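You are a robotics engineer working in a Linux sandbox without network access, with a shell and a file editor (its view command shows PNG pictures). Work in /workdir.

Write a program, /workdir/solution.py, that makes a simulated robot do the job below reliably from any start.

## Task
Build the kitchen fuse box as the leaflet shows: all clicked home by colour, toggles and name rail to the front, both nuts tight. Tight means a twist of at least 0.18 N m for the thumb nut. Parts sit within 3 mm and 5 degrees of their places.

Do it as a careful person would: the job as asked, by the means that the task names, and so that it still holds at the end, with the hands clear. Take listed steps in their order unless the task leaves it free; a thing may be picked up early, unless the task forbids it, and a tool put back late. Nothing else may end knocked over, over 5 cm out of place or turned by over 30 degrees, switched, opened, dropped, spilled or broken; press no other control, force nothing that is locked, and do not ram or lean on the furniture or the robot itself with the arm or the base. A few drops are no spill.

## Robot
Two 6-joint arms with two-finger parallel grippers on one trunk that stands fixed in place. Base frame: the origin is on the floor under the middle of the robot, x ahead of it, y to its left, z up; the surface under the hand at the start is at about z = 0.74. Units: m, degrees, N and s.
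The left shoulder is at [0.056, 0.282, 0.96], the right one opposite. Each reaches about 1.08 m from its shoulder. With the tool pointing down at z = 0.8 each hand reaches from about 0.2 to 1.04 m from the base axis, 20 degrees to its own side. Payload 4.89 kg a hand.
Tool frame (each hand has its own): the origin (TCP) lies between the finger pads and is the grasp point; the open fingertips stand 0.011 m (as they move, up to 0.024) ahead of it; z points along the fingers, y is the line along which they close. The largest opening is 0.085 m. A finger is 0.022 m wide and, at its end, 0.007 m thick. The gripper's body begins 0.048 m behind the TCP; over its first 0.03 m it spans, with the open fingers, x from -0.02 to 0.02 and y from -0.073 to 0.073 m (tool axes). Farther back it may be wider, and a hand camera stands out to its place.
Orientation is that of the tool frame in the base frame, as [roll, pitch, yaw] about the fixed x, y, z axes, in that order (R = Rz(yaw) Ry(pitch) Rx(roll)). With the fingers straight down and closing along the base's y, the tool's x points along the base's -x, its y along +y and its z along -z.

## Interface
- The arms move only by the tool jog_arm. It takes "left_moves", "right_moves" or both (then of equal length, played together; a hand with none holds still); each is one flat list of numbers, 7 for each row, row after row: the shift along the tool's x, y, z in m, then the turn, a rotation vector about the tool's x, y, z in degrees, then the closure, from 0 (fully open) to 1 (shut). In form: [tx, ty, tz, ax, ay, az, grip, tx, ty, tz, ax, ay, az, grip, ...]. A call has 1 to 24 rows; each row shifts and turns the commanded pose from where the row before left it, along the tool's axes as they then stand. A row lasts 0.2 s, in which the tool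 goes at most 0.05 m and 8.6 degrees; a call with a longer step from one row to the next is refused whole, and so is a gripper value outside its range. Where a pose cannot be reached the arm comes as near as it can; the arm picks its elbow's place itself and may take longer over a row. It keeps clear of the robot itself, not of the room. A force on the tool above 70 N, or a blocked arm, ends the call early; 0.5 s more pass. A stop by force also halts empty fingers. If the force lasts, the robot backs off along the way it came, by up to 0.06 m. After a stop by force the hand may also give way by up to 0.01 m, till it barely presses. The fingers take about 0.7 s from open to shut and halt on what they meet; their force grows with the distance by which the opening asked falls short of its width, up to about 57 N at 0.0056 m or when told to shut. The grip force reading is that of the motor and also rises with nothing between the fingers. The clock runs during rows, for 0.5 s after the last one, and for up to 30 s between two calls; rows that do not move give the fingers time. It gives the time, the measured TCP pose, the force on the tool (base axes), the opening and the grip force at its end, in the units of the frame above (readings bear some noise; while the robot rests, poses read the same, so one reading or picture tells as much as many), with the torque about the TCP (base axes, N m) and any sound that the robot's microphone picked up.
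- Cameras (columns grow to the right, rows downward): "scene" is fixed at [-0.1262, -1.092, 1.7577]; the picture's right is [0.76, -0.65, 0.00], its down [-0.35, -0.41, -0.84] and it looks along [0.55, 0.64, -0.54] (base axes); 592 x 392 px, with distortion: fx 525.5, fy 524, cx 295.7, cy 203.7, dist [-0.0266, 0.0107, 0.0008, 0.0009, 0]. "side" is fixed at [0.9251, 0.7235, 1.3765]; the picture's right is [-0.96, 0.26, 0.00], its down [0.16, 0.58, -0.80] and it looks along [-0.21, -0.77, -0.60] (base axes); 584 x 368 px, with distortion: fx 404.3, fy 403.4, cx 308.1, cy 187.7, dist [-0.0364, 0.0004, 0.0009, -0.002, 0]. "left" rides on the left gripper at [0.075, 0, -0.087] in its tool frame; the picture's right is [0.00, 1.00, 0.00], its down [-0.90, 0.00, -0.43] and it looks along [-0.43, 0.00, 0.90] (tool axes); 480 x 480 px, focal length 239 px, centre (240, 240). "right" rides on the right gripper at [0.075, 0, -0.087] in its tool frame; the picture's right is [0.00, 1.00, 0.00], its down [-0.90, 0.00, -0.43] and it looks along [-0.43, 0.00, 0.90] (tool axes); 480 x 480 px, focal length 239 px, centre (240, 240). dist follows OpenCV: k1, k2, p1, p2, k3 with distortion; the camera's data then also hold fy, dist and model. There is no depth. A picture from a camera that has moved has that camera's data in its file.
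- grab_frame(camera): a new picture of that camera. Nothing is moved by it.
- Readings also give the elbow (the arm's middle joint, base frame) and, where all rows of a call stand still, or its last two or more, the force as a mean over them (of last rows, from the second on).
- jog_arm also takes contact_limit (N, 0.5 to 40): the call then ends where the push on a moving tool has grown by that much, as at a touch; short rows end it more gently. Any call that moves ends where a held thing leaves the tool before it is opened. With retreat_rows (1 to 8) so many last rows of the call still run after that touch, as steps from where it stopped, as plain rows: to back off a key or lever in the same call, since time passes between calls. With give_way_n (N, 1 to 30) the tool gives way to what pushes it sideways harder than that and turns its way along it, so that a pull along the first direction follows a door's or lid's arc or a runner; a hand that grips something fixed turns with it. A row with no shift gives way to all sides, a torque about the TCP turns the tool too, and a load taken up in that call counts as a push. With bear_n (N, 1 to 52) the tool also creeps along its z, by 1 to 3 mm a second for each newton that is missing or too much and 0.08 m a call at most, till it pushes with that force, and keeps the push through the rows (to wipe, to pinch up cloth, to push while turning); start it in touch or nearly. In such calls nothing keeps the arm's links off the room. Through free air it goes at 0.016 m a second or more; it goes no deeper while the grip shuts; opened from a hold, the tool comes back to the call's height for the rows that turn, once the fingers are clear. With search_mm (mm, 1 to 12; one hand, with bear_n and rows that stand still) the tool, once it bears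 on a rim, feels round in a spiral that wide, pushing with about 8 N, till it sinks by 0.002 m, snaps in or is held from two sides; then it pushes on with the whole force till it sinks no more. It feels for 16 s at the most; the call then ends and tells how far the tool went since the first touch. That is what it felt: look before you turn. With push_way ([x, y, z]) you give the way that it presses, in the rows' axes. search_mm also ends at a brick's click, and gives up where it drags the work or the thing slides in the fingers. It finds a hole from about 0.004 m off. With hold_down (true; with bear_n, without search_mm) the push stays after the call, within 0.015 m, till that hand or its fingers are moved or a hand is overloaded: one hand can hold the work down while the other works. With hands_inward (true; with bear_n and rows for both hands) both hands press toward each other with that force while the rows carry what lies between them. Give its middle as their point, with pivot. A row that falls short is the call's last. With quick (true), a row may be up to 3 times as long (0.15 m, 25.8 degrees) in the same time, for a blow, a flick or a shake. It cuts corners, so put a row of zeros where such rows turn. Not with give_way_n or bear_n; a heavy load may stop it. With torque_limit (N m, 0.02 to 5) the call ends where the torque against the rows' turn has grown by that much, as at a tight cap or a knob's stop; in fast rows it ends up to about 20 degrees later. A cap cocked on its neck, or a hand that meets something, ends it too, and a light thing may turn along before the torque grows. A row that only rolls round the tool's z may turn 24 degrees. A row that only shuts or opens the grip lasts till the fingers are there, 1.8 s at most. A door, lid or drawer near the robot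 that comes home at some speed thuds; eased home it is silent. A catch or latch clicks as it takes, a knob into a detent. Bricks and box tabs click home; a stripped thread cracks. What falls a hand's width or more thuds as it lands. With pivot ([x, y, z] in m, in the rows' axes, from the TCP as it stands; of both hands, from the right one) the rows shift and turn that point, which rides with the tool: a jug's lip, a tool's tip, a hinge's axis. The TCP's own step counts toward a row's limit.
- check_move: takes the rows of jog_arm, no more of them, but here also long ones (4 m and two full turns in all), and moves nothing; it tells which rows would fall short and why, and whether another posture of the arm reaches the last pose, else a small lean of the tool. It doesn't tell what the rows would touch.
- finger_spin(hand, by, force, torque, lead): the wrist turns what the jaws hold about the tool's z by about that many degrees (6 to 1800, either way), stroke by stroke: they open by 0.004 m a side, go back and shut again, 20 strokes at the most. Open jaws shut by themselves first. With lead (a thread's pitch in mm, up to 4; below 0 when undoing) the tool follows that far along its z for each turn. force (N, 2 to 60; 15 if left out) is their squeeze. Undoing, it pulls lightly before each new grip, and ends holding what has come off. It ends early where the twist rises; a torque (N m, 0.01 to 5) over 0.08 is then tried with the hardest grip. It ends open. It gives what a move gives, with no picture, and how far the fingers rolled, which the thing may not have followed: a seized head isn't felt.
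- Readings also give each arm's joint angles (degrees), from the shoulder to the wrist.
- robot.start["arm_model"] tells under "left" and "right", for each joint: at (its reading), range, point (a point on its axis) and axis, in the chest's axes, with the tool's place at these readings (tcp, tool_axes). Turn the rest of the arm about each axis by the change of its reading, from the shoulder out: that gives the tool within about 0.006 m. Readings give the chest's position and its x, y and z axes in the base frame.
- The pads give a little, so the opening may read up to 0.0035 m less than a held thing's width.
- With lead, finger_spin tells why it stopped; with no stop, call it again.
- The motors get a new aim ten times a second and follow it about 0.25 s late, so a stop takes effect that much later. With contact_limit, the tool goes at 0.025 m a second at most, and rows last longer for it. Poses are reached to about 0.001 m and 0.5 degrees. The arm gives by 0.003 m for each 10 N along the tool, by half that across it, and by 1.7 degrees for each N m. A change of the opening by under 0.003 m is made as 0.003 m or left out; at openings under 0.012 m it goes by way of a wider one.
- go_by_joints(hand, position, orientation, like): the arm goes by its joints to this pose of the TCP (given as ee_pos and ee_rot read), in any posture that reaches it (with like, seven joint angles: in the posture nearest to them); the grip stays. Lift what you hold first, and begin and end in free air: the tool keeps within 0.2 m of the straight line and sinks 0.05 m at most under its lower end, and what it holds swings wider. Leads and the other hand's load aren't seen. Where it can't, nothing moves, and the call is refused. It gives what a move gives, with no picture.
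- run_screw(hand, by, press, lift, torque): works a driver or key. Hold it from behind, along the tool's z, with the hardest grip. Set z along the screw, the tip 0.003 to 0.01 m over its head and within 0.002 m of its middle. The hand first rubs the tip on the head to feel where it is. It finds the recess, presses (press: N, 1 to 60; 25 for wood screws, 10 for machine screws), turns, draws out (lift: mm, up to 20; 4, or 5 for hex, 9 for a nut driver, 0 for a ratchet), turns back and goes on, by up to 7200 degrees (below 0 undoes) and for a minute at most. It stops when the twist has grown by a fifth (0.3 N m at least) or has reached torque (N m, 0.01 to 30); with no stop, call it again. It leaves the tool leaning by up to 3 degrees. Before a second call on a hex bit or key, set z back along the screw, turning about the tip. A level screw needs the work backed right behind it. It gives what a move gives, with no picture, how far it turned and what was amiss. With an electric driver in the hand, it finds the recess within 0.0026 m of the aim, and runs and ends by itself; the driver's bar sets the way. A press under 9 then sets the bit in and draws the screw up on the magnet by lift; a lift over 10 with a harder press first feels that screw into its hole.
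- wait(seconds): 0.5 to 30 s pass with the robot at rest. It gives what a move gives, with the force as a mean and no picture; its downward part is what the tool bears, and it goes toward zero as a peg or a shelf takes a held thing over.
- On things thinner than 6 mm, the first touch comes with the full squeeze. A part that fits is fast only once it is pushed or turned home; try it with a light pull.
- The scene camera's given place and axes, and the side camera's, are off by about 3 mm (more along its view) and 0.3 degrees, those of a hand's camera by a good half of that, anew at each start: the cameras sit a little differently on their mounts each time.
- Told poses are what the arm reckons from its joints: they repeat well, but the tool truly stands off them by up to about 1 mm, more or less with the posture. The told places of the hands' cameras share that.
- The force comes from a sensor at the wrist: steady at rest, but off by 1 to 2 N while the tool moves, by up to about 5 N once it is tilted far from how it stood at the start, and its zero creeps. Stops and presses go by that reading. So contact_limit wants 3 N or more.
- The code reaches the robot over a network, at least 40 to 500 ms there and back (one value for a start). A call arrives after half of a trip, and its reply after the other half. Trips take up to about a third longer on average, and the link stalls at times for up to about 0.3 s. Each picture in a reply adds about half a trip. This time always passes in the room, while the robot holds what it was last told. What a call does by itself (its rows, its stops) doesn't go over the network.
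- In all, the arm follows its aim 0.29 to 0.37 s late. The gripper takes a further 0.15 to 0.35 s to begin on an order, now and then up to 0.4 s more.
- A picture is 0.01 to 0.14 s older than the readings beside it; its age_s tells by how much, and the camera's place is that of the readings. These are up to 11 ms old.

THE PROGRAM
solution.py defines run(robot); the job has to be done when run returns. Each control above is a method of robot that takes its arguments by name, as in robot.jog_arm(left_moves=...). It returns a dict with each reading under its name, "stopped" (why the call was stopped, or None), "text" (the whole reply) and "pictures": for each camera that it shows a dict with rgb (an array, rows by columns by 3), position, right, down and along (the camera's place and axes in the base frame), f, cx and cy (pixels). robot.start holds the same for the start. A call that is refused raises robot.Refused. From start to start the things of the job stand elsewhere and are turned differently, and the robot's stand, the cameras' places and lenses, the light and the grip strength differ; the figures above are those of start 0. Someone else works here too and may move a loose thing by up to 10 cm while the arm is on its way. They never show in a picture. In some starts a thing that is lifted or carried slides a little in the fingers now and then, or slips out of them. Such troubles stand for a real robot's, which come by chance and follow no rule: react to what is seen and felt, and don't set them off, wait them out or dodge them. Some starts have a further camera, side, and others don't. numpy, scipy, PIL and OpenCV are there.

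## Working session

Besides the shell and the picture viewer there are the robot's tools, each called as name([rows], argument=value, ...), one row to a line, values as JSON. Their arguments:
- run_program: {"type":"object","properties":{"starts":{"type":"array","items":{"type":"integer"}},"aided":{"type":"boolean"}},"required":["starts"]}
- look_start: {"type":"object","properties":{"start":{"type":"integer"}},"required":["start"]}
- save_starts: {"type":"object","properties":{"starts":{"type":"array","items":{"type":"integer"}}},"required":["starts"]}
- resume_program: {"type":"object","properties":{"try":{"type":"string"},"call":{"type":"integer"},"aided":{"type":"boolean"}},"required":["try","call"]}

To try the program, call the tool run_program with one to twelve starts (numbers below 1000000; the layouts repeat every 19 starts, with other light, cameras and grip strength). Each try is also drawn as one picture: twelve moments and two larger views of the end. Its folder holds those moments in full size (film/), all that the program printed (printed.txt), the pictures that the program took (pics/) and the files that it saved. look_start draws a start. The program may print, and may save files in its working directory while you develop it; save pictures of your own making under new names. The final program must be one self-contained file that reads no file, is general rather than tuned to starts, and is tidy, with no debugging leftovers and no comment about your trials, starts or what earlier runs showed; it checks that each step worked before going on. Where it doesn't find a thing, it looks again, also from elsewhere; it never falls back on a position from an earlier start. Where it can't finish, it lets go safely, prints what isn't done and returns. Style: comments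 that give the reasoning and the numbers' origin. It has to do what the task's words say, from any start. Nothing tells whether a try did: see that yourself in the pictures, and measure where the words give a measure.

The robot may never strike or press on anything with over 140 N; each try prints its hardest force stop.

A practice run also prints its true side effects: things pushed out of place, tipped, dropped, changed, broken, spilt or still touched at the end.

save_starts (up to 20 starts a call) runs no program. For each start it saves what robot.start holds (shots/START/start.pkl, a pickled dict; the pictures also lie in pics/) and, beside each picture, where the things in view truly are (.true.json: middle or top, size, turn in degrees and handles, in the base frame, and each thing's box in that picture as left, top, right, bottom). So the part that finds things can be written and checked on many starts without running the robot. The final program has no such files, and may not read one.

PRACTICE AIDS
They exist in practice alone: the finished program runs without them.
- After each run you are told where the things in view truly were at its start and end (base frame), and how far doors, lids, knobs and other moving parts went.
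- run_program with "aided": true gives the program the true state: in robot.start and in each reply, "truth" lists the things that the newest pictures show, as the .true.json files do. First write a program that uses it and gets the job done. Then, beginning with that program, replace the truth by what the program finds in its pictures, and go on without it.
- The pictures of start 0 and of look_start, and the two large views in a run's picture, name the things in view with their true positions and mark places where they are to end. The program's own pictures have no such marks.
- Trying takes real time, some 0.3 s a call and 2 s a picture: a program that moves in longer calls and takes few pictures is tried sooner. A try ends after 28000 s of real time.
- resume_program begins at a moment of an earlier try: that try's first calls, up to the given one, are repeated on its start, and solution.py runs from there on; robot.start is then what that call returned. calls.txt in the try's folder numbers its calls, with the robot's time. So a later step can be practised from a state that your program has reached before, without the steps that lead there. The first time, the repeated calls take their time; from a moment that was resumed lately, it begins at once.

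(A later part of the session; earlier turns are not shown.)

```bash
cd /workdir; cat src/h_job.py
```

```text
# ---------------------------------------------------------------------------------------------------- the job

PARK = np.array((430, -620, 1090))  # for the right hand: beside the table, out of the other arm's way
# Where to look for parts, in the box's frame: the first three views cover the board, the rest also the table.
LOOKOUTS = [(250, 15), (0, 50), (-250, 25), (-270, -90), (0, -130), (250, -130), (200, 130), (-130, 150), (200, -270), (-200, -270)]
SIGHTS = [-Z] + [unit((x, y, -2.4)) for x, y in ((1, 0.9), (1, -0.9), (-1, 0))]  # the ways to look at a fallen part
TIGHT = 0.27  # N m: half as much again as the task asks for


class Job:
    def __init__(self, robot):
        self.robot, self.world = robot, World()
        self.arms = [Arm(robot, side) for side in ("left", "right")]
        self.arm = self.arms[0]  # the one at work; the other is parked
        self.done = 0  # how many of the steps
        self.touched = None  # the part that the present try has come close to

    # ------------------------------------------------------------ getting about and looking

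    def travel(self, goal, opening=None):
        self.arm.travel(goal, self.world.obstacles(self.arm.load), self.world.site, opening)

    def fly(self, goal):
        """Takes the empty hand to a pose, all the way above any part that may lie unseen."""
        arm = self.arm
        above = raised(arm.side, arm.tool, arm.points(), MAT + TALLEST + 18)
        if above is not None and apart(above, arm.tool)[0] > 3:
            arm.line(above, step=30)
        arm.travel(goal, self.world.obstacles(unknown=True), self.world.site, OPEN)

    def park(self):
        self.fly(pose(PARK * mirror(self.arm.side), DOWN))

    def use(self, arm):
        if arm is not self.arm:
            self.park()
            self.arm = arm

    def picture(self, shot=None):
        """A picture of the working hand's camera. Its first clear one with open fingers tells where that sits."""
        arm = self.arm
        shot = shot or self.robot.grab_frame(camera=arm.side)["pictures"][arm.side]
        if arm.mount is CAMERA and arm.opening > OPEN - 1:
            arm.mount = find_mount(shot)
        picture = Picture(shot, arm.mount, arm.opening)
        arm.locate(picture.tool)
        note(self, picture)  #D
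        return picture

    def look_at(self, target, distance, way=-Z):
        """A picture of a point from about that far and along about that way; None if no hand can get there."""
        obstacles = self.world.obstacles(unknown=True)
        views = [(*view_of(arm, obstacles, np.array(target, float), distance, way), arm) for arm in self.arms]
        _, tool, arm = min(views, key=lambda view: view[0] + (0 if view[2] is self.arm else 90))
        if tool is None:
            return None
        self.use(arm)
        self.fly(tool)
        return self.picture()

    def find_box(self):
        world = self.world
        targets = [(740, 0), (880, 0), (560, 0), (700, 220), (700, -220)]
        for x, y in targets if world.site is None else [world.box.frame[:2, 3]] + targets:
            picture = self.look_at((x, y, MAT), 480 if world.site is None else 380)
            if picture is not None:
                world.find_box(picture)
            if world.box.score:
                if world.site is None:
                    world.site = world.box.frame
                return
        raise GiveUp("the box cannot be found")

    def inspect(self, place):
        """Looks at a place from several sides, for parts that have fallen or been knocked over there."""
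        pictures = [picture for picture in (self.look_at((*place, MAT + 20), 270, way) for way in SIGHTS) if picture is not None]
        log('  inspect', apply(inverse(self.world.site), (*place, MAT))[:2], len(pictures))  #D
        if pictures:
            self.world.review(pictures[0])
            self.world.search_closely(pictures, np.array(place))

    def follow_leads(self):
        for _ in range(4):
            if self.world.leads:
                self.inspect(self.world.leads.pop(0))

    def find_parts(self, kind):
        """Looks from one place after another for all that is missing, and most closely for the kind needed next."""
        world = self.world
        lookouts = apply(world.site, [(x, y, 0) for x, y in LOOKOUTS])
        if not self.done and not world.parts:
            for target in lookouts[:3]:
                picture = self.look_at(target, 320)
                if picture is not None:
                    world.search(picture, world.parts, usual=True)
        for target in [*lookouts[3:], *lookouts[:3]]:
            self.follow_leads()
            picture = self.look_at(target, 270) if world.missing() else None
            if picture is not None:
                world.review(picture)
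                world.search(picture, world.parts)
        for lost in world.missing():
            everywhere = list(lookouts[:, :2]) * (lost is kind and not world.at_hand(kind))
            for place in world.likely_places(lost, world.glimpses)[:2] + everywhere:
                if world.missing()[lost]:
                    self.inspect(place)
                    self.follow_leads()
        world.leads, world.inspected, world.glimpses = [], [], []

    # ------------------------------------------------------------ moving a part

    def plan(self, kind, place, unrest):
        """The next move for a step: straight to the place if a grasp allows it, else to a better start."""
        world = self.world

        def cheapest(parts, targets, box=None, skew=(0, 0)):
            moves = [best_move(self.arms, self.arm, part, targets(part), world.obstacles(part), box, unrest, skew) for part in parts]
            return min((move for move in moves if move), key=lambda move: move.cost, default=None)

        def home(part):
            return [(world.box.frame @ place @ twin, 0) for twin in kind.twins if twin[2, 2] > 0]

        def set_down(part, count=None):
            """Poses on the bare table, each with the cost of the moves that it leaves to be made."""
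            rests, targets = part.kind.rests[part.kind is BUSBAR:][:count], []  # the busbar stands upright only in its rest
            middles = [pose(apply(world.site, (0, -225, TABLE)), turn(yaw * Z)) @ rests[0] for yaw in range(0, 360, 30)]
            for rest in rests:
                frames = [frame for yaw in range(0, 360, 30) for frame in world.free_places(part, turn(yaw * Z) @ rest[:3, :3])]
                if frames:
                    places = np.array([apply(frame, part.kind.centre) for frame in frames])
                    # The part that is needed stays far from the table's edges; others make room for it.
                    costs = 0.04 * np.linalg.norm(places - part.frame[:3, 3], axis=1)
                    costs += np.abs(apply(inverse(world.site), places)[:, 0]) * (0.04 if part.kind is kind else -0.08)
                    if rest is not rests[0] and part.kind is kind:
                        costs += np.minimum(grasps_of(kind).righting_costs(frames, middles), 260 - 60 * rest[2, 2])
                    targets += zip(frames, costs)
            return targets

        def choices():
            wanted = world.at_hand(kind)
            yield cheapest(wanted, home, world.box.frame)
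            yield cheapest(wanted, lambda part: set_down(part, 1))
            yield cheapest(wanted, set_down)
            for skew in SKEWS:
                yield cheapest(wanted, set_down, skew=skew)
            # Last of all, a neighbour is taken away that hems the part in or, if it is not to be seen, may lie on it.
            gaps = {other: separation(wanted[0], other) if wanted else 100 * (not other.pictures) for other in world.parts if other not in wanted}
            for other in sorted(gaps, key=gaps.get):
                if gaps[other] < 100 and other.kind is not NUT:
                    yield cheapest([other], set_down)

        # A part that has fallen on to the box is in the way of the others.
        strays = [part for part in world.parts if part.kind is not kind and separation(part, world.box) < 3]
        move = cheapest(strays, set_down) or next((move for move in choices() if move), None)
        if move is None:
            raise GiveUp(("no hand can get at the %s" if world.at_hand(kind) else "the %s cannot be found") % kind.name)
        log(' plan', move.part.kind.name, move.arm.side, 'seat' if move.seats else 'put', move.facts, 'lean %.0f %.0f' % (lean_of(move.part.frame @ move.grasp), lean_of(move.target @ move.grasp)), 'w', move.width, move.opening, move.release, 'tip', apply(move.grasp, reach_of_tips(move.width) * Z))  #D
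        return move

    def feel_way(self, goal, what):
        """Goes straight to a pose, slowly and ready to stop at a touch. One stop may be the sensor's noise."""
        for _ in range(2):
            if not self.arm.line(goal, contact_limit=6) or apart(self.arm.tool, goal)[0] < 3:
                return
            log('   touch', apart(self.arm.tool, goal)[0], self.arm.force)  #D
        raise Trouble("something is in the way " + what)

    def pick(self, move):
        self.use(move.arm)
        arm, world, part, planned = self.arm, self.world, move.part, move.part.frame
        self.travel(backed(planned @ move.approach, STANDOFF), move.opening)
        picture = self.picture()
        world.review(picture, part)
        if world.leads or part.score < SURE:
            world.search(picture, [part])
        distance, angle = apart(planned, part.frame)
        if world.leads or part not in world.parts or distance > 6 or angle > 7:
            raise Changed("things round the %s are not as they were seen" % part.kind.name)
        goal, self.touched = part.frame @ move.approach, part
        if distance > 1.5 or angle > 2:
            arm.line(backed(goal, STANDOFF - 15))
        self.feel_way(goal, "of the fingers")
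        arm.set_opening(0)
        log('   shut', arm.opening, arm.force)  #D
        if not move.width - 3.8 < arm.opening < move.width + 2.5:
            raise Trouble("the fingers have missed the %s" % part.kind.name)
        # Shutting has centred the part between the pads and set it square to them.
        hold = inverse(arm.tool) @ part.frame
        hold = turned(hold, np.degrees(np.cross(hold[:3, :3] @ move.grasp[:3, 1], Y)), 15 * Z)
        arm.load, arm.width, part.pictures = part, move.width, []
        arm.hold = shifted(hold, -apply(hold, move.grasp[:3, 3])[1] * Y)

    def lift(self):
        """Returns whether the load has come free. The first stop may be its weight."""
        arm = self.arm
        lifted = shifted(arm.tool, HOVER * Z)
        if arm.line(lifted, contact_limit=9) and arm.line(lifted, contact_limit=9):
            self.let_go(min(OPEN, arm.width + 6))
            return False
        return True

    def check_hold(self, picture):
        """Corrects the load's pose in the fingers. Returns whether it has slid."""
        arm, part = self.arm, self.arm.load
        score, _, frame = fit_held(picture, part.kind, part.frame, self.world.scene(part))
        distance, angle = apart(part.frame, frame)
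        if score < 0.2:
            raise Trouble("the %s does not sit in the fingers as it did" % part.kind.name)
        arm.hold, part.frame = inverse(arm.tool) @ frame, frame
        return distance > 2.5 or angle > 4

    def let_go(self, opening):
        self.arm.load = None
        self.arm.set_opening(opening)
        self.arm.line(backed(self.arm.tool, RETREAT), step=16)

    def lower(self, goal):
        """Lowers the load toward a pose till it stands. A touch that comes early, as after a slide, has to come twice."""
        arm = self.arm
        for _ in range(4):
            height = arm.tool[2, 3]
            if not arm.line(shifted(goal, -7 * Z), contact_limit=4) or not goal[2, 3] + 3 < arm.tool[2, 3] < height - 1.5:
                return

    def put(self, target, opening):
        """Sets the load down on the table."""
        arm, part = self.arm, self.arm.load
        self.travel(shifted(target, HOVER * Z) @ inverse(arm.hold))
        self.lower(target @ inverse(arm.hold))
        log('   put', (part.frame - target)[:3, 3], arm.force)  #D
        self.let_go(opening)
        part.frame = pose((*part.frame[:2, 3], target[2, 3]), target[:3, :3])

    def press(self, forces, unloaded):
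        """Pushes straight down, harder step by step till a click is heard, and takes the push off again.

        The arm gives by 0.53 mm a newton along the tool; across it, 0.2 mm a newton keep side forces small.
        """
        arm, start, ordered = self.arm, self.arm.tool, np.zeros(3)
        for force in forces:
            if arm.clicked():
                break
            lack, along = force * Z - (arm.force - unloaded), arm.tool[:3, 2]
            step = -0.2 * lack - 0.33 * along * (along @ lack)
            if arm.shift(step):
                raise Trouble("the push was stopped")
            ordered += step
            log('   press', force, arm.force - unloaded, (arm.tool - start)[:3, 3], arm.heard)  #D
        arm.shift((arm.tool - start)[:3, 3] - ordered, step=9)

    def seat(self, move, place):
        """Brings the load into its place, with a look at both of them before each stretch of the way."""
        arm, world, part, kind = self.arm, self.world, move.part, move.part.kind
        spot = min((place @ twin for twin in kind.twins), key=lambda spot: apart(world.box.frame @ spot, move.target)[1])

        def tool_at(offset):
            return world.box.frame @ shifted(spot, offset) @ inverse(arm.hold)

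        def gap():
            return (inverse(world.box.frame) @ part.frame)[2, 3] - spot[2, 3]

        def aim(offset):
            picture = self.picture()
            world.follow_box(picture)
            if self.check_hold(picture):
                joints = joints_for(arm.side, tool_at(0))
                if not in_range(joints, 0.5) or room_at(world.obstacles(part), *posture(arm.side, joints), hand_points(round(arm.opening))) < 0.5:
                    raise Changed("the %s has slid too far in the fingers" % kind.name)
            for _ in range(2):
                if np.linalg.norm((tool_at(offset) - arm.tool)[:3, 3] * (1, 1, 0.2)) > 0.45:
                    self.feel_way(tool_at(offset), "of the " + kind.name)

        hover = kind.entry[-1]
        self.travel(tool_at(kind.entry[0]))
        aim(kind.entry[0])
        for offset in kind.entry[1:]:
            self.feel_way(tool_at(offset), "of the " + kind.name)
        for nudge in ((0, 0, 0), (0, 0, 0), (1, 1, 0), (-1, -1, 0)):
            aim(hover + nudge)
            arm.rest()
            unloaded, arm.heard = arm.force, ""
            arm.line(tool_at(np.add(nudge, -4 * Z)), contact_limit=4)
            log('   contact', (inverse(world.box.frame) @ part.frame - spot)[:3, 3], arm.force - unloaded)  #D
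            if gap() > kind.caught:
                why = arm.rest(bear_n=9, search_mm=3, push_way=(-arm.tool[2, :3]).tolist())
                log('   searched', (inverse(world.box.frame) @ part.frame - spot)[:3, 3], why)  #D
            if gap() < kind.caught and self.make_fast(kind, gap, unloaded):
                break
            if arm.line(tool_at(hover), contact_limit=12):
                arm.load = None
                raise Trouble("the %s is jammed" % kind.name)
        else:
            raise Trouble("the %s does not go into its place" % kind.name)
        if kind is NUT:
            self.screw_down(place)
        self.let_go(move.release)
        self.picture()  #D
        world.build_in(part, self.check_cover(part, place) if kind is COVER else place)

    def make_fast(self, kind, gap, unloaded):
        """Pushes a part home that is caught in its place. Returns whether that has worked."""
        arm = self.arm
        if kind is NUT:
            return True
        if kind is COVER:  # it has no catch and only has to sit on the plate
            self.press((6, 12), unloaded)
            return gap() < 2.5
        self.press((14, 26, 37, 47, 56, 58), unloaded)  # the task gives 5 to 45 N for such fits
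        # Unheard, it counts as home only if it withstands a light pull.
        return arm.clicked() or (gap() < 1.5 and bool(arm.shift(6 * Z, contact_limit=3.5)) and gap() < 2)

    def check_cover(self, part, place):
        """The cover's true pose on the box, as its holes leave it some play."""
        world = self.world
        score, _, part.frame = fitted([self.picture()], COVER, part.frame, world.scene(part), (2, 2, 2, 1, 1, 1), 5)
        found = inverse(world.box.frame) @ part.frame
        log('   cover %.2f' % score, (found - place)[:3, 3], turn_of(found))  #D
        distance, angle = apart(found, place)
        if score < 0.3 or distance > 4.5 or angle > 3:
            raise Trouble("the cover does not sit right")
        return shifted(place, (found - place)[:3, 3] * (1, 1, 0))

    def stroke(self):
        """Takes a new grip on the nut with the wrist wound back, and turns it as far as the wrist goes.

        The fingers rise by the thread's advance in between, so that they stay at one height. Returns the angle.
        """
        arm = self.arm
        sense = 1 if arm.side == "left" else -1  # how the last joint counts a turn about the tool's z

        def wrist():
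            return sense * joints_for(arm.side, arm.tool)[5]

        back, loose = -166 - wrist(), 1 - 35 / OPEN
        count = int(abs(back) / 23.9) + 1
        arm.closure = 1
        arm.send([[0, 0, 0, 0, 0, 0, loose], [0, 0, -0.92, 0, 0, 0, loose], *[[0, 0, 0, 0, 0, back / count, loose]] * count,
                  [0, 0, 0, 0, 0, 0, loose], [0, 0, 0, 0, 0, 0, 1], [0, 0, 0.92, 0, 0, 0, 1]])
        log('   regrip', arm.opening, arm.force, arm.torque, wrist())  #D
        if not 23 < arm.opening < 30:
            raise Trouble("the nut is not on its stud")
        before = wrist()
        arm.send([[0, 0, 0, 0, 0, 23.7, 1]] * 14, torque_limit=0.09)
        log('   stroke', wrist() - before, arm.force, arm.torque, arm.heard)  #D
        return wrist() - before

    def screw_down(self, place):
        """Runs the nut down its stud and tightens it.

        The thread of 1 mm pitch takes six turns. Long strokes make the most of them; the robot's own finger_spin,
        which is slower but feels the twist, makes the rest. The fingertips stay 7.5 mm over the cover, which is
        above the breakers' noses and leaves them half of the nut's height at the end.
        """
        arm, world = self.arm, self.world
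        axis, arm.load = apply(arm.load.frame, NUT.centre), None
        station = (*axis[:2], (world.box.frame @ place)[2, 3] + 7.5 + reach_of_tips(27))
        turned_by = 0
        for _ in range(5):
            arm.set_opening(35)
            arm.line(pose(station, turned(arm.tool, np.degrees(np.cross(arm.tool[:3, 2], -Z)), axis)[:3, :3]))
            angle = 332
            while turned_by < 1900 and angle > 300:
                angle = self.stroke()
                turned_by += angle
            reply = self.robot.finger_spin(hand=arm.side, by=540, force=30, torque=TIGHT, lead=1)
            arm.read(reply)
            arm.closure = 1 - arm.opening / OPEN
            if "torque asked for" in (reply["stopped"] or ""):
                return
            turned_by += 540
        raise Trouble("the nut does not get tight")

    # ------------------------------------------------------------ the steps

    def set_aside(self, rotation):
        """Puts the load down on the bare table, turned as it was meant to be."""
        arm, part = self.arm, self.arm.load
        targets = self.world.free_places(part, rotation)
        target = next((target for target in targets if reachable(arm.side, target @ inverse(arm.hold), 0.5)), None)
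        if target is None:
            raise GiveUp("there is no place to put the %s down" % part.kind.name)
        self.put(target, arm.width + 8)

    def recover(self, move):
        """Leaves the hand empty and clear of things after a try that has failed. What it has touched is looked for anew."""
        arm, world = self.arm, self.world
        for _ in range(3):
            try:
                if arm.load is not None:
                    self.set_aside(move.target[:3, :3])
                elif arm.opening > 3 and self.touched is not None:
                    self.let_go(min(OPEN, arm.opening + 8 * (arm.closure == 1)))
                break
            except Trouble as trouble:
                log('TROUBLE again', trouble)  #D
        if arm.load is not None:
            raise GiveUp("the %s cannot be put down" % arm.load.kind.name)
        if self.touched in world.parts:
            world.lose(self.touched)

    def fit_in(self, kind, place):
        """One of the leaflet's steps. The unrest grows with each plan that has failed."""
        world, unrest = self.world, 0
        for attempt in range(20):
            move = self.touched = None
            try:
                if not world.box.score:
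                    self.find_box()
                if world.leads or not world.at_hand(kind):
                    self.find_parts(kind)
                move = self.plan(kind, place, unrest)
                self.pick(move)
                if not self.lift():
                    # Fast in its place already, it has clicked home unheard in an earlier try.
                    if move.seats and kind is not NUT and np.less(apart(move.part.frame, move.target), (3, 4)).all():
                        return world.build_in(move.part, place)
                    raise Trouble("the %s cannot be lifted" % move.part.kind.name)
                if move.seats:
                    return self.seat(move, place)
                self.put(move.target, move.release)
                unrest += 6 * (attempt > 1)
            except Trouble as trouble:
                print("Trying again:", trouble)
                log('TROUBLE', trouble)  #D
                unrest += 0 if isinstance(trouble, Changed) else 6
                self.recover(move)
        raise GiveUp("the %s could not be fitted" % kind.name)

    def build(self):
        for self.arm in self.arms:
            self.picture(self.robot.start["pictures"][self.arm.side])
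            if self.arm is self.arms[0]:
                self.park()
        for kind, place in STEPS:
            log('STEP', kind.name)  #D
            self.fit_in(kind, pose(place))
            self.done += 1

    def withdraw(self):
        """Gets the hand clear; what it still holds is first lowered till it stands on something."""
        arm = self.arm
        if arm.load is not None:
            with contextlib.suppress(Trouble):
                self.lower(shifted(arm.tool, (MAT + TABLE - apply(arm.load.frame, arm.load.kind.bulk.corners)[:, 2].min()) * Z))
            self.let_go(min(OPEN, arm.width + 8))
        self.park()


def run(robot):
    job = Job(robot)
    try:
        job.build()
        print("The fuse box is built.")
    except (GiveUp, Trouble, robot.Refused) as reason:
        print("Not done: %s. Still to fit: %s." % (reason, ", ".join(kind.name for kind, _ in STEPS[job.done:])))
    with contextlib.suppress(Trouble, robot.Refused):
        job.withdraw()
```

```bash
cd /workdir; cat src/a_geom.py src/b_parts.py
```

```text
import collections
import contextlib
import dataclasses
import functools
import itertools

import cv2
import numpy as np
from scipy import sparse
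from scipy.sparse.csgraph import dijkstra
from scipy.spatial import ConvexHull
from scipy.spatial.transform import Rotation

# Lengths are mm and angles degrees throughout; only the robot's own calls are in m. A pose is a 4 x 4 matrix.
X, Y, Z = np.eye(3)


# ---------------------------------------------------------------------------------------------------- poses

def turn(vector):
    """The rotation matrix of a rotation vector in degrees."""
    return cv2.Rodrigues(np.radians(np.asarray(vector, float)))[0]


def turn_of(rotation):
    """The rotation vector, in degrees, of a rotation matrix."""
    return np.degrees(Rotation.from_matrix(rotation[:3, :3]).as_rotvec())


def pose(place=(0, 0, 0), rotation=None):
    result = np.eye(4)
    result[:3, 3] = place
    if rotation is not None:
        result[:3, :3] = rotation
    return result


def inverse(frame):
    return pose(-frame[:3, :3].T @ frame[:3, 3], frame[:3, :3].T)


def apply(frame, points):
    return np.asarray(points, float) @ frame[:3, :3].T + frame[:3, 3]


def shifted(frame, by):
    return pose(frame[:3, 3] + by, frame[:3, :3])


def turned(frame, vector, about):
    """The frame turned by a rotation vector (world axes) about a point."""
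    rotation = turn(vector)
    return pose(about + rotation @ (frame[:3, 3] - about), rotation @ frame[:3, :3])


def apart(a, b):
    """The distance and the angle between two poses."""
    cosine = (np.trace(a[:3, :3].T @ b[:3, :3]) - 1) / 2
    return np.linalg.norm(a[:3, 3] - b[:3, 3]), np.degrees(np.arccos(np.clip(cosine, -1, 1)))


def unit(vector):
    return np.asarray(vector, float) / (np.linalg.norm(vector, axis=-1, keepdims=True) + 1e-12)


# ---------------------------------------------------------------------------------------------------- shapes

def box(xs, ys, zs, colour):
    return np.array(list(itertools.product(xs, ys, zs)), float), colour


def prism(xs, outline, colour):
    """A convex outline in y and z, drawn out along x."""
    return np.array([(x, y, z) for x in xs for y, z in outline], float), colour


def cylinder(x, y, radius, zs, colour, sides=20):
    angles = (np.arange(sides) + 0.5) * 2 * np.pi / sides
    return np.array([(x + radius * np.cos(a), y + radius * np.sin(a), z) for z in zs for a in angles]), colour


def both(span):
    """A span and its mirror image."""
    return [tuple(span), (-span[1], -span[0])]


class Shape:
    """A rigid thing as a union of coloured convex solids, with what ray casting and edge fitting need of it."""

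    def __init__(self, solids, spacing=3.0):
        planes, self.first, edges = [], [], []
        self.first_corner = np.cumsum([0] + [len(corners) for corners, _ in solids[:-1]])
        for (corners, _), offset in zip(solids, self.first_corner):
            hull = ConvexHull(corners)
            self.first.append(sum(map(len, planes)))
            planes.append(hull.equations[np.unique(hull.equations.round(4) + 0.0, axis=0, return_index=True)[1]])
            for i, (triangle, neighbours) in enumerate(zip(hull.simplices, hull.neighbors)):
                for k, j in enumerate(neighbours):
                    if i < j and hull.equations[i, :3] @ hull.equations[j, :3] < 0.9999:
                        edges.append(np.delete(triangle, k) + offset)
        self.solid_of = np.repeat(np.arange(len(solids)), [len(p) for p in planes])
        self.normals, self.offsets = np.vstack(planes)[:, :3], np.vstack(planes)[:, 3]
        self.colours = np.array([COLOURS[colour] for _, colour in solids], float)
        self.names = np.array([colour for _, colour in solids])
        self.corners = np.vstack([corners for corners, _ in solids])
        self.low, self.high = self.corners.min(0), self.corners.max(0)
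        self.middle, self.radius = (self.low + self.high) / 2, np.linalg.norm(self.high - self.low) / 2
        # Points along the edges, without those that lie buried in another solid or come twice.
        ends, shares = [], []
        for a, b in edges:
            count = int(np.linalg.norm(self.corners[b] - self.corners[a]) / spacing + 0.4)
            ends += [(a, b)] * count
            shares += list((np.arange(count) + 0.5) / max(count, 1))
        ends, shares = np.array(ends), np.array(shares)[:, None]
        points = self.corners[ends[:, 0]] * (1 - shares) + self.corners[ends[:, 1]] * shares
        keep = np.unique(points.round(1) + 0.0, axis=0, return_index=True)[1]
        keep = np.sort(keep[self.distance(points[keep]) > -0.05])
        self.ends, self.shares, self.edge_points = ends[keep], shares[keep], points[keep]
        self.edge_ways = unit(self.corners[self.ends[:, 1]] - self.corners[self.ends[:, 0]])

    def distance(self, points):
        """How far the points are outside (never overrated); below zero inside."""
        return np.maximum.reduceat(points @ self.normals.T + self.offsets, self.first, axis=1).min(1)

    def cast(self, origin, ways):
        """For rays from one origin: how far each goes to its first hit (inf for none) and which face that is."""
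        slope = ways @ self.normals.T
        slope[np.abs(slope) < 1e-9] = 1e-9
        reach = -(self.normals @ origin + self.offsets) / slope
        entries = np.where(slope < 0, reach, -np.inf)
        enter = np.maximum.reduceat(entries, self.first, axis=1)
        leave = np.minimum.reduceat(np.where(slope > 0, reach, np.inf), self.first, axis=1)
        enter[(enter > leave) | (enter < 0)] = np.inf
        solid = enter.argmin(1)
        return enter.min(1), np.where(self.solid_of == solid[:, None], entries, -np.inf).argmax(1)


# ---------------------------------------------------------------------------------------------------- the kit
# All sizes were measured by fitting these solids to close pictures taken from many sides. The box's frame has its
# origin on the mat under the middle of the base, x along the rail (to the right, seen from the front), y to the
# back and z up. Each part's frame has the same axes when the part is home, and its origin under the part's middle.

# What the cameras show for each material in middling light, on a face that looks up.
COLOURS = dict(white=(198, 200, 202), plate=(180, 184, 187), wall=(186, 188, 188), cover=(195, 196, 192),
               wood=(142, 127, 104), steel=(148, 154, 160), dark=(94, 98, 104), black=(50, 51, 53), mat=(64, 92, 76),
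               table=(150, 160, 155), blue=(60, 103, 178), green=(64, 126, 72), yellow=(218, 179, 49),
               red=(164, 67, 64), grey=(119, 124, 132), orange=(205, 116, 56), brass=(135, 115, 62), screw=(66, 64, 64),
               sheen=(70, 70, 74), hole=(30, 32, 32))
ROW = ["yellow", "blue", "blue", "grey", "grey", "red"]  # the breakers after the leakage switch, as on the leaflet
PITCH = 18  # of the breakers on the rail
PLATE = 25.5  # the top of the base's plate, on which bars, breakers and cover sit
TABLE = -10.7  # the table's top
MAT = 740 - TABLE  # the top of the wiring board in the robot's frame, from the table's height as the task gives it
STUD_X, STUD_TOP, COVER_TOP = 100, 98.5, PLATE + 61


def base_solids():
    solids = [box((-130, 130), (-90, 90), (0, 17), "wood"), box((-117.6, 117.6), (-77.6, 77.6), (17, PLATE), "plate"),
              box((-73, 73), (-17.5, 17.5), (PLATE, 32.2), "steel")]
    print_depth = (PLATE - 1, PLATE + 0.1)
    for side, colour in ((-1, "blue"), (1, "green")):
        solids += [box((side * 73, side * 79.7), (-21.8, 21.8), (PLATE, 45.3), "dark"),
                   cylinder(side * STUD_X, 0, 8, (PLATE, 83), "plate", 12),
                   cylinder(side * STUD_X, 0, 3, (83, STUD_TOP), "steel", 8),
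                   box((side * 30, side * 60), (55, 63), print_depth, colour)]
        # A bar's holder: two U-shaped walls, 3 thick and 6 high.
        solids += [box(np.add(xs, side * 45), (48.5, 69.5), (PLATE, 31.4), "wall") for xs in both((35.5, 38.5))]
        solids += [box(np.add(xs, side * 45), np.add(ys, 59), (PLATE, 31.4), "wall")
                   for xs in both((12.2, 35.5)) for ys in both((7.5, 10.5))]
    solids.append(box((-71.7, -36.7), (-71.4, -60.6), print_depth, "white"))
    for i, colour in enumerate(ROW):
        solids.append(box(np.add((-35.7, -18.7), i * PITCH), (-71.4, -60.6), print_depth, colour))
    return solids


def device_solids(half, colour):
    """A breaker or the leakage switch: two feet, a body with the busbar's slot in front, a nose, toggle and screws."""
    xs, nose = (-half, half), half - 0.5
    solids = [box((1 - half, half - 1), ys, (0, 6.5), "white") for ys in both((18.1, 41.1))]
    solids += [box(xs, ys, (32, 43.8), "white") for ys in ((-41.1, -34.8), (-31.3, -22.5), (22.5, 41.1))]
    solids += [cylinder(x, 32, 3.2, (43, 44), "black", 8) for x in ((0,) if half < 10 else (-9, 9))]
    return solids + [box(xs, (-41.1, 41.1), (6.5, 32), "white"), box((-nose, nose), (-22.5, 22.5), (32, 65.8), colour),
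                     box((3 - nose, nose - 3), (-15.5, -8.5), (65.8, 72), "black")]


def cover_solids():
    """A lid with a window, two square holes and the name rail, on four walls."""
    lid = (58, 61)
    solids = [box((-118, 118), ys, lid, "cover") for ys in both((23.7, 78))]
    solids += [box(xs, ys, lid, "cover") for xs in both((73, 118)) for ys in both((4.2, 23.7))]
    solids += [box(xs, (-4.2, 4.2), lid, "cover") for xs in both((73, 95.7)) + both((104.1, 118))]
    solids += [box(xs, (-78, 78), (0, lid[0]), "cover") for xs in both((115.5, 118))]
    solids += [box((-115.5, 115.5), ys, (0, lid[0]), "cover") for ys in both((75.5, 78))]
    return solids + [box((-73, 73), (-51.8, -36), (61, 72.8), "dark"),
                     box((-71, 71), (-49.5, -38.3), (72, 72.9), "white")]


class Kind:
    """A kind of part.

    shape: its looks. plain: the same without details too small to show their colour. bulk: its outer form, for
    collisions. centre: its centre of mass, roughly. zones: where it can be pinched, as (axis of the pinch, low corner,
    high corner); it is put home by the first. twins: the turns that leave it looking and working the same. entry: the
    way into its place, as offsets from there. caught: from this height over its place on, its sides are guided.
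    """

    def __init__(self, name, solids, bulk, centre, zones, twins=(), entry=(), caught=0):
        self.name, self.solids, self.centre, self.zones = name, solids, np.array(centre, float), zones
        self.entry, self.caught = np.array(entry, float), caught
        self.shape = Shape(solids)
        self.plain = Shape([solid for solid in solids if solid[1] != "screw"])
        self.bulk = Shape(bulk or solids, spacing=7)
        self.twins = [np.eye(4)] + [turned(np.eye(4), vector, self.shape.middle) for vector in twins]
        self.round = name == "thumb nut"
        self.rests = self.find_rests()

    def standing(self, down):
        """The pose in which one of its directions points down, its centre is over the origin and its foot at z = 0."""
        axis = np.cross(down, -Z)
        frame = pose(rotation=turn(180 * Y if down[2] > 0.999999 else unit(axis) * np.degrees(np.arctan2(np.linalg.norm(axis), -down[2]))))
        return shifted(frame, (*-apply(frame, self.centre)[:2], -apply(frame, self.bulk.corners)[:, 2].min()))

    def among(self, down, frames, angle):
        """Whether, its twins considered, a direction is that near to the one which points down in any of the poses."""
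        return any(-frame[2, :3] @ twin[:3, :3] @ down > np.cos(np.radians(angle)) for twin in self.twins for frame in frames)

    def find_rests(self):
        """The poses in which it can lie on a level top: upright first, then the steadiest."""
        hull, rests = ConvexHull(self.bulk.corners), []
        for down in hull.equations[np.unique(hull.equations.round(4) + 0.0, axis=0, return_index=True)[1], :3]:
            rest, upright = self.standing(down), down[2] < -0.999999
            corners = apply(rest, self.bulk.corners)
            footing = -ConvexHull(corners[corners[:, 2] < 0.01, :2]).equations[:, 2].max()
            tipping = np.degrees(np.arctan2(footing, apply(rest, self.centre)[2]))
            if (tipping > 9 or upright) and not self.among(down, [other for _, other in rests], 1):
                rests.append((1000 if upright else tipping, rest))
        return [rest for _, rest in sorted(rests, key=lambda item: -item[0])]

    def stances(self):
        """Its rests, then the ways in which it may lean on something: a golden spiral of directions, 14 degrees apart."""
        stances = list(self.rests)
        for i, z in enumerate(np.linspace(-0.995, 0.995, 210)):
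            down = turn(137.5 * i * Z) @ (np.sqrt(1 - z * z), 0, z)
            if not self.among(down, stances, 9):
                stances.append(self.standing(down))
        return stances


def device(name, half, colour):
    xs = (-half, half)
    bulk = [box(xs, (-41, 41), (0, 44), "white"), box(xs, (-22.5, 22.5), (44, 66), colour),
            box((3.2 - half, half - 3.2), (-15.4, -8.6), (66, 72.5), "black")]
    zones = [(1, (-half, -22.5, 44), (half, 22.5, 66)), (0, (-half, -30, 8), (half, 41, 44)),
             (0, (-half, -22.5, 25), (half, 22.5, 66)), (2, (-half, 23, 0), (half, 41, 44)),
             (2, (-half, -41, 0), (half, -23, 44))]
    # It comes from the front, over the rail's end stops and 4 mm off its left neighbour, and only then closes that gap.
    return Kind(name, device_solids(half, colour), bulk, (0, 0, 30), zones, entry=[(4, -98, 25), (4, 0, 25), (0, 0, 23)], caught=4.5)


def bar(name, colour):
    """A holder with rounded edges, which make it look a little smaller, under a brass strip with seven screws."""
    solids = [box((-34.7, 34.7), (-6.8, 6.8), (0.2, 17.8), colour), box((-31.9, 31.9), (-3.9, 3.9), (17.8, 22), "brass")]
    solids += [box((x - 2.1, x + 2.1), (-2.1, 2.1), (21.9, 22.1), "screw") for x in 8.6 * np.arange(-3, 4)]
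    bulk = [box((-35, 35), (-7, 7), (0, 18), colour), box((-32, 32), (-4, 4), (18, 22), "brass")]
    zones = [(1, (-35, -7, 0), (35, 7, 18)), (0, (-35, -7, 0), (35, 7, 18)), (2, (-32, -4, 0), (32, 4, 22))]
    return Kind(name, solids, bulk, (0, 0, 10.5), zones, [180 * Z], entry=[(0, 0, 32), (0, 0, 13)], caught=4)


SWITCH = device("earth leakage switch", 17.5, "white")
BREAKERS = {colour: device(colour + " breaker", 8.5, colour) for colour in dict.fromkeys(ROW)}
NEUTRAL_BAR, EARTH_BAR = bar("neutral bar", "blue"), bar("earth bar", "green")
BUSBAR = Kind("busbar", [box((-71.3, 71.3), (-13, 13), (8, 11.8), "orange"), box((-71.3, 71.3), (-13, -6.1), (11.8, 21), "orange"),
                         box((-68, 68), (8.1, 9.9), (0, 8), "brass")], None, (0, -2, 11),
              [(1, (-71, -13, 12), (71, -6, 21)), (1, (-71, -13, 8), (71, 13, 12)), (2, (-71, -13, 8), (71, -6, 21))],
              entry=[(0, -14, 30), (0, 0, 15)], caught=6)
BUSBAR.rests[0] = pose(12.5 * Z)  # upright, it hangs by its flange in a slotted rest
COVER = Kind("cover", cover_solids(), None, (0, -2, 42), [(1, (-73, -52, 61), (73, -36, 73))],
             entry=[(0, 0, 92), (0, 0, 23)], caught=6)
# A nut is turned by its upper half, so that the fingers pass over the breakers beside it. Its flat faces catch the light.
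NUT = Kind("thumb nut", [cylinder(0, 0, 13.5, (0.05, 13.95), "black", 24), cylinder(0, 0, 13.49, (0, 14), "sheen", 24),
                         cylinder(0, 0, 3.2, (-0.1, 14.1), "hole", 8)], [cylinder(0, 0, 13.6, (0, 14), "black", 12)],
           (0, 0, 7), [(1, (-6, -13.5, 6.5), (6, 13.5, 14)), (1, (-6, -13.5, 0), (6, 13.5, 14))],
           [180 * Y, *np.outer(range(30, 360, 30), Z)], entry=[(0, 0, 27), (0, 0, 18)], caught=10.5)
BASE = Kind("base", base_solids(), None, (0, 0, 15), [])

# The leaflet's steps in their order, each with the part's place in the box's frame.
STEPS = [(NEUTRAL_BAR, (-45, 59, PLATE)), (EARTH_BAR, (45, 59, PLATE)), (SWITCH, (-54, 0, PLATE)),
         *[(BREAKERS[colour], (-27 + i * PITCH, 0, PLATE)) for i, colour in enumerate(ROW)],
         (BUSBAR, (0, -42, PLATE + 36)), (COVER, (0, 0, PLATE)),
         (NUT, (-STUD_X, 0, COVER_TOP)), (NUT, (STUD_X, 0, COVER_TOP))]

# The workplace, in the box's frame: table, wiring board with the busbar's slotted rest, and the bench to the right.
FURNITURE = [box((-410, 410), (-390, 700), (-50, TABLE), "table"), box((-399.5, 399.5), (-140, 199.5), (TABLE, 0), "mat"),
             box((-390, -240), (-83, -71.3), (0, 20.7), "wood"), box((-390, -240), (-68.7, -62), (0, 20.7), "wood")]
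BENCH = [box((428, 1200), (-138, 700), (124, 160), "steel"), box((440, 1200), (-120, 700), (-700, 124), "wall"),
         box((520, 1200), (-100, 700), (160, 215), "wall")]
# The leaflet leans back by 30 degrees; this wedge holds all of the space behind the board where it may stand.
LEAFLET = [prism((-270, 270), [(214, TABLE), (372, 262), (560, 262), (560, TABLE)], "cover")]
WORKPLACE = Shape(FURNITURE + BENCH, spacing=40)
```

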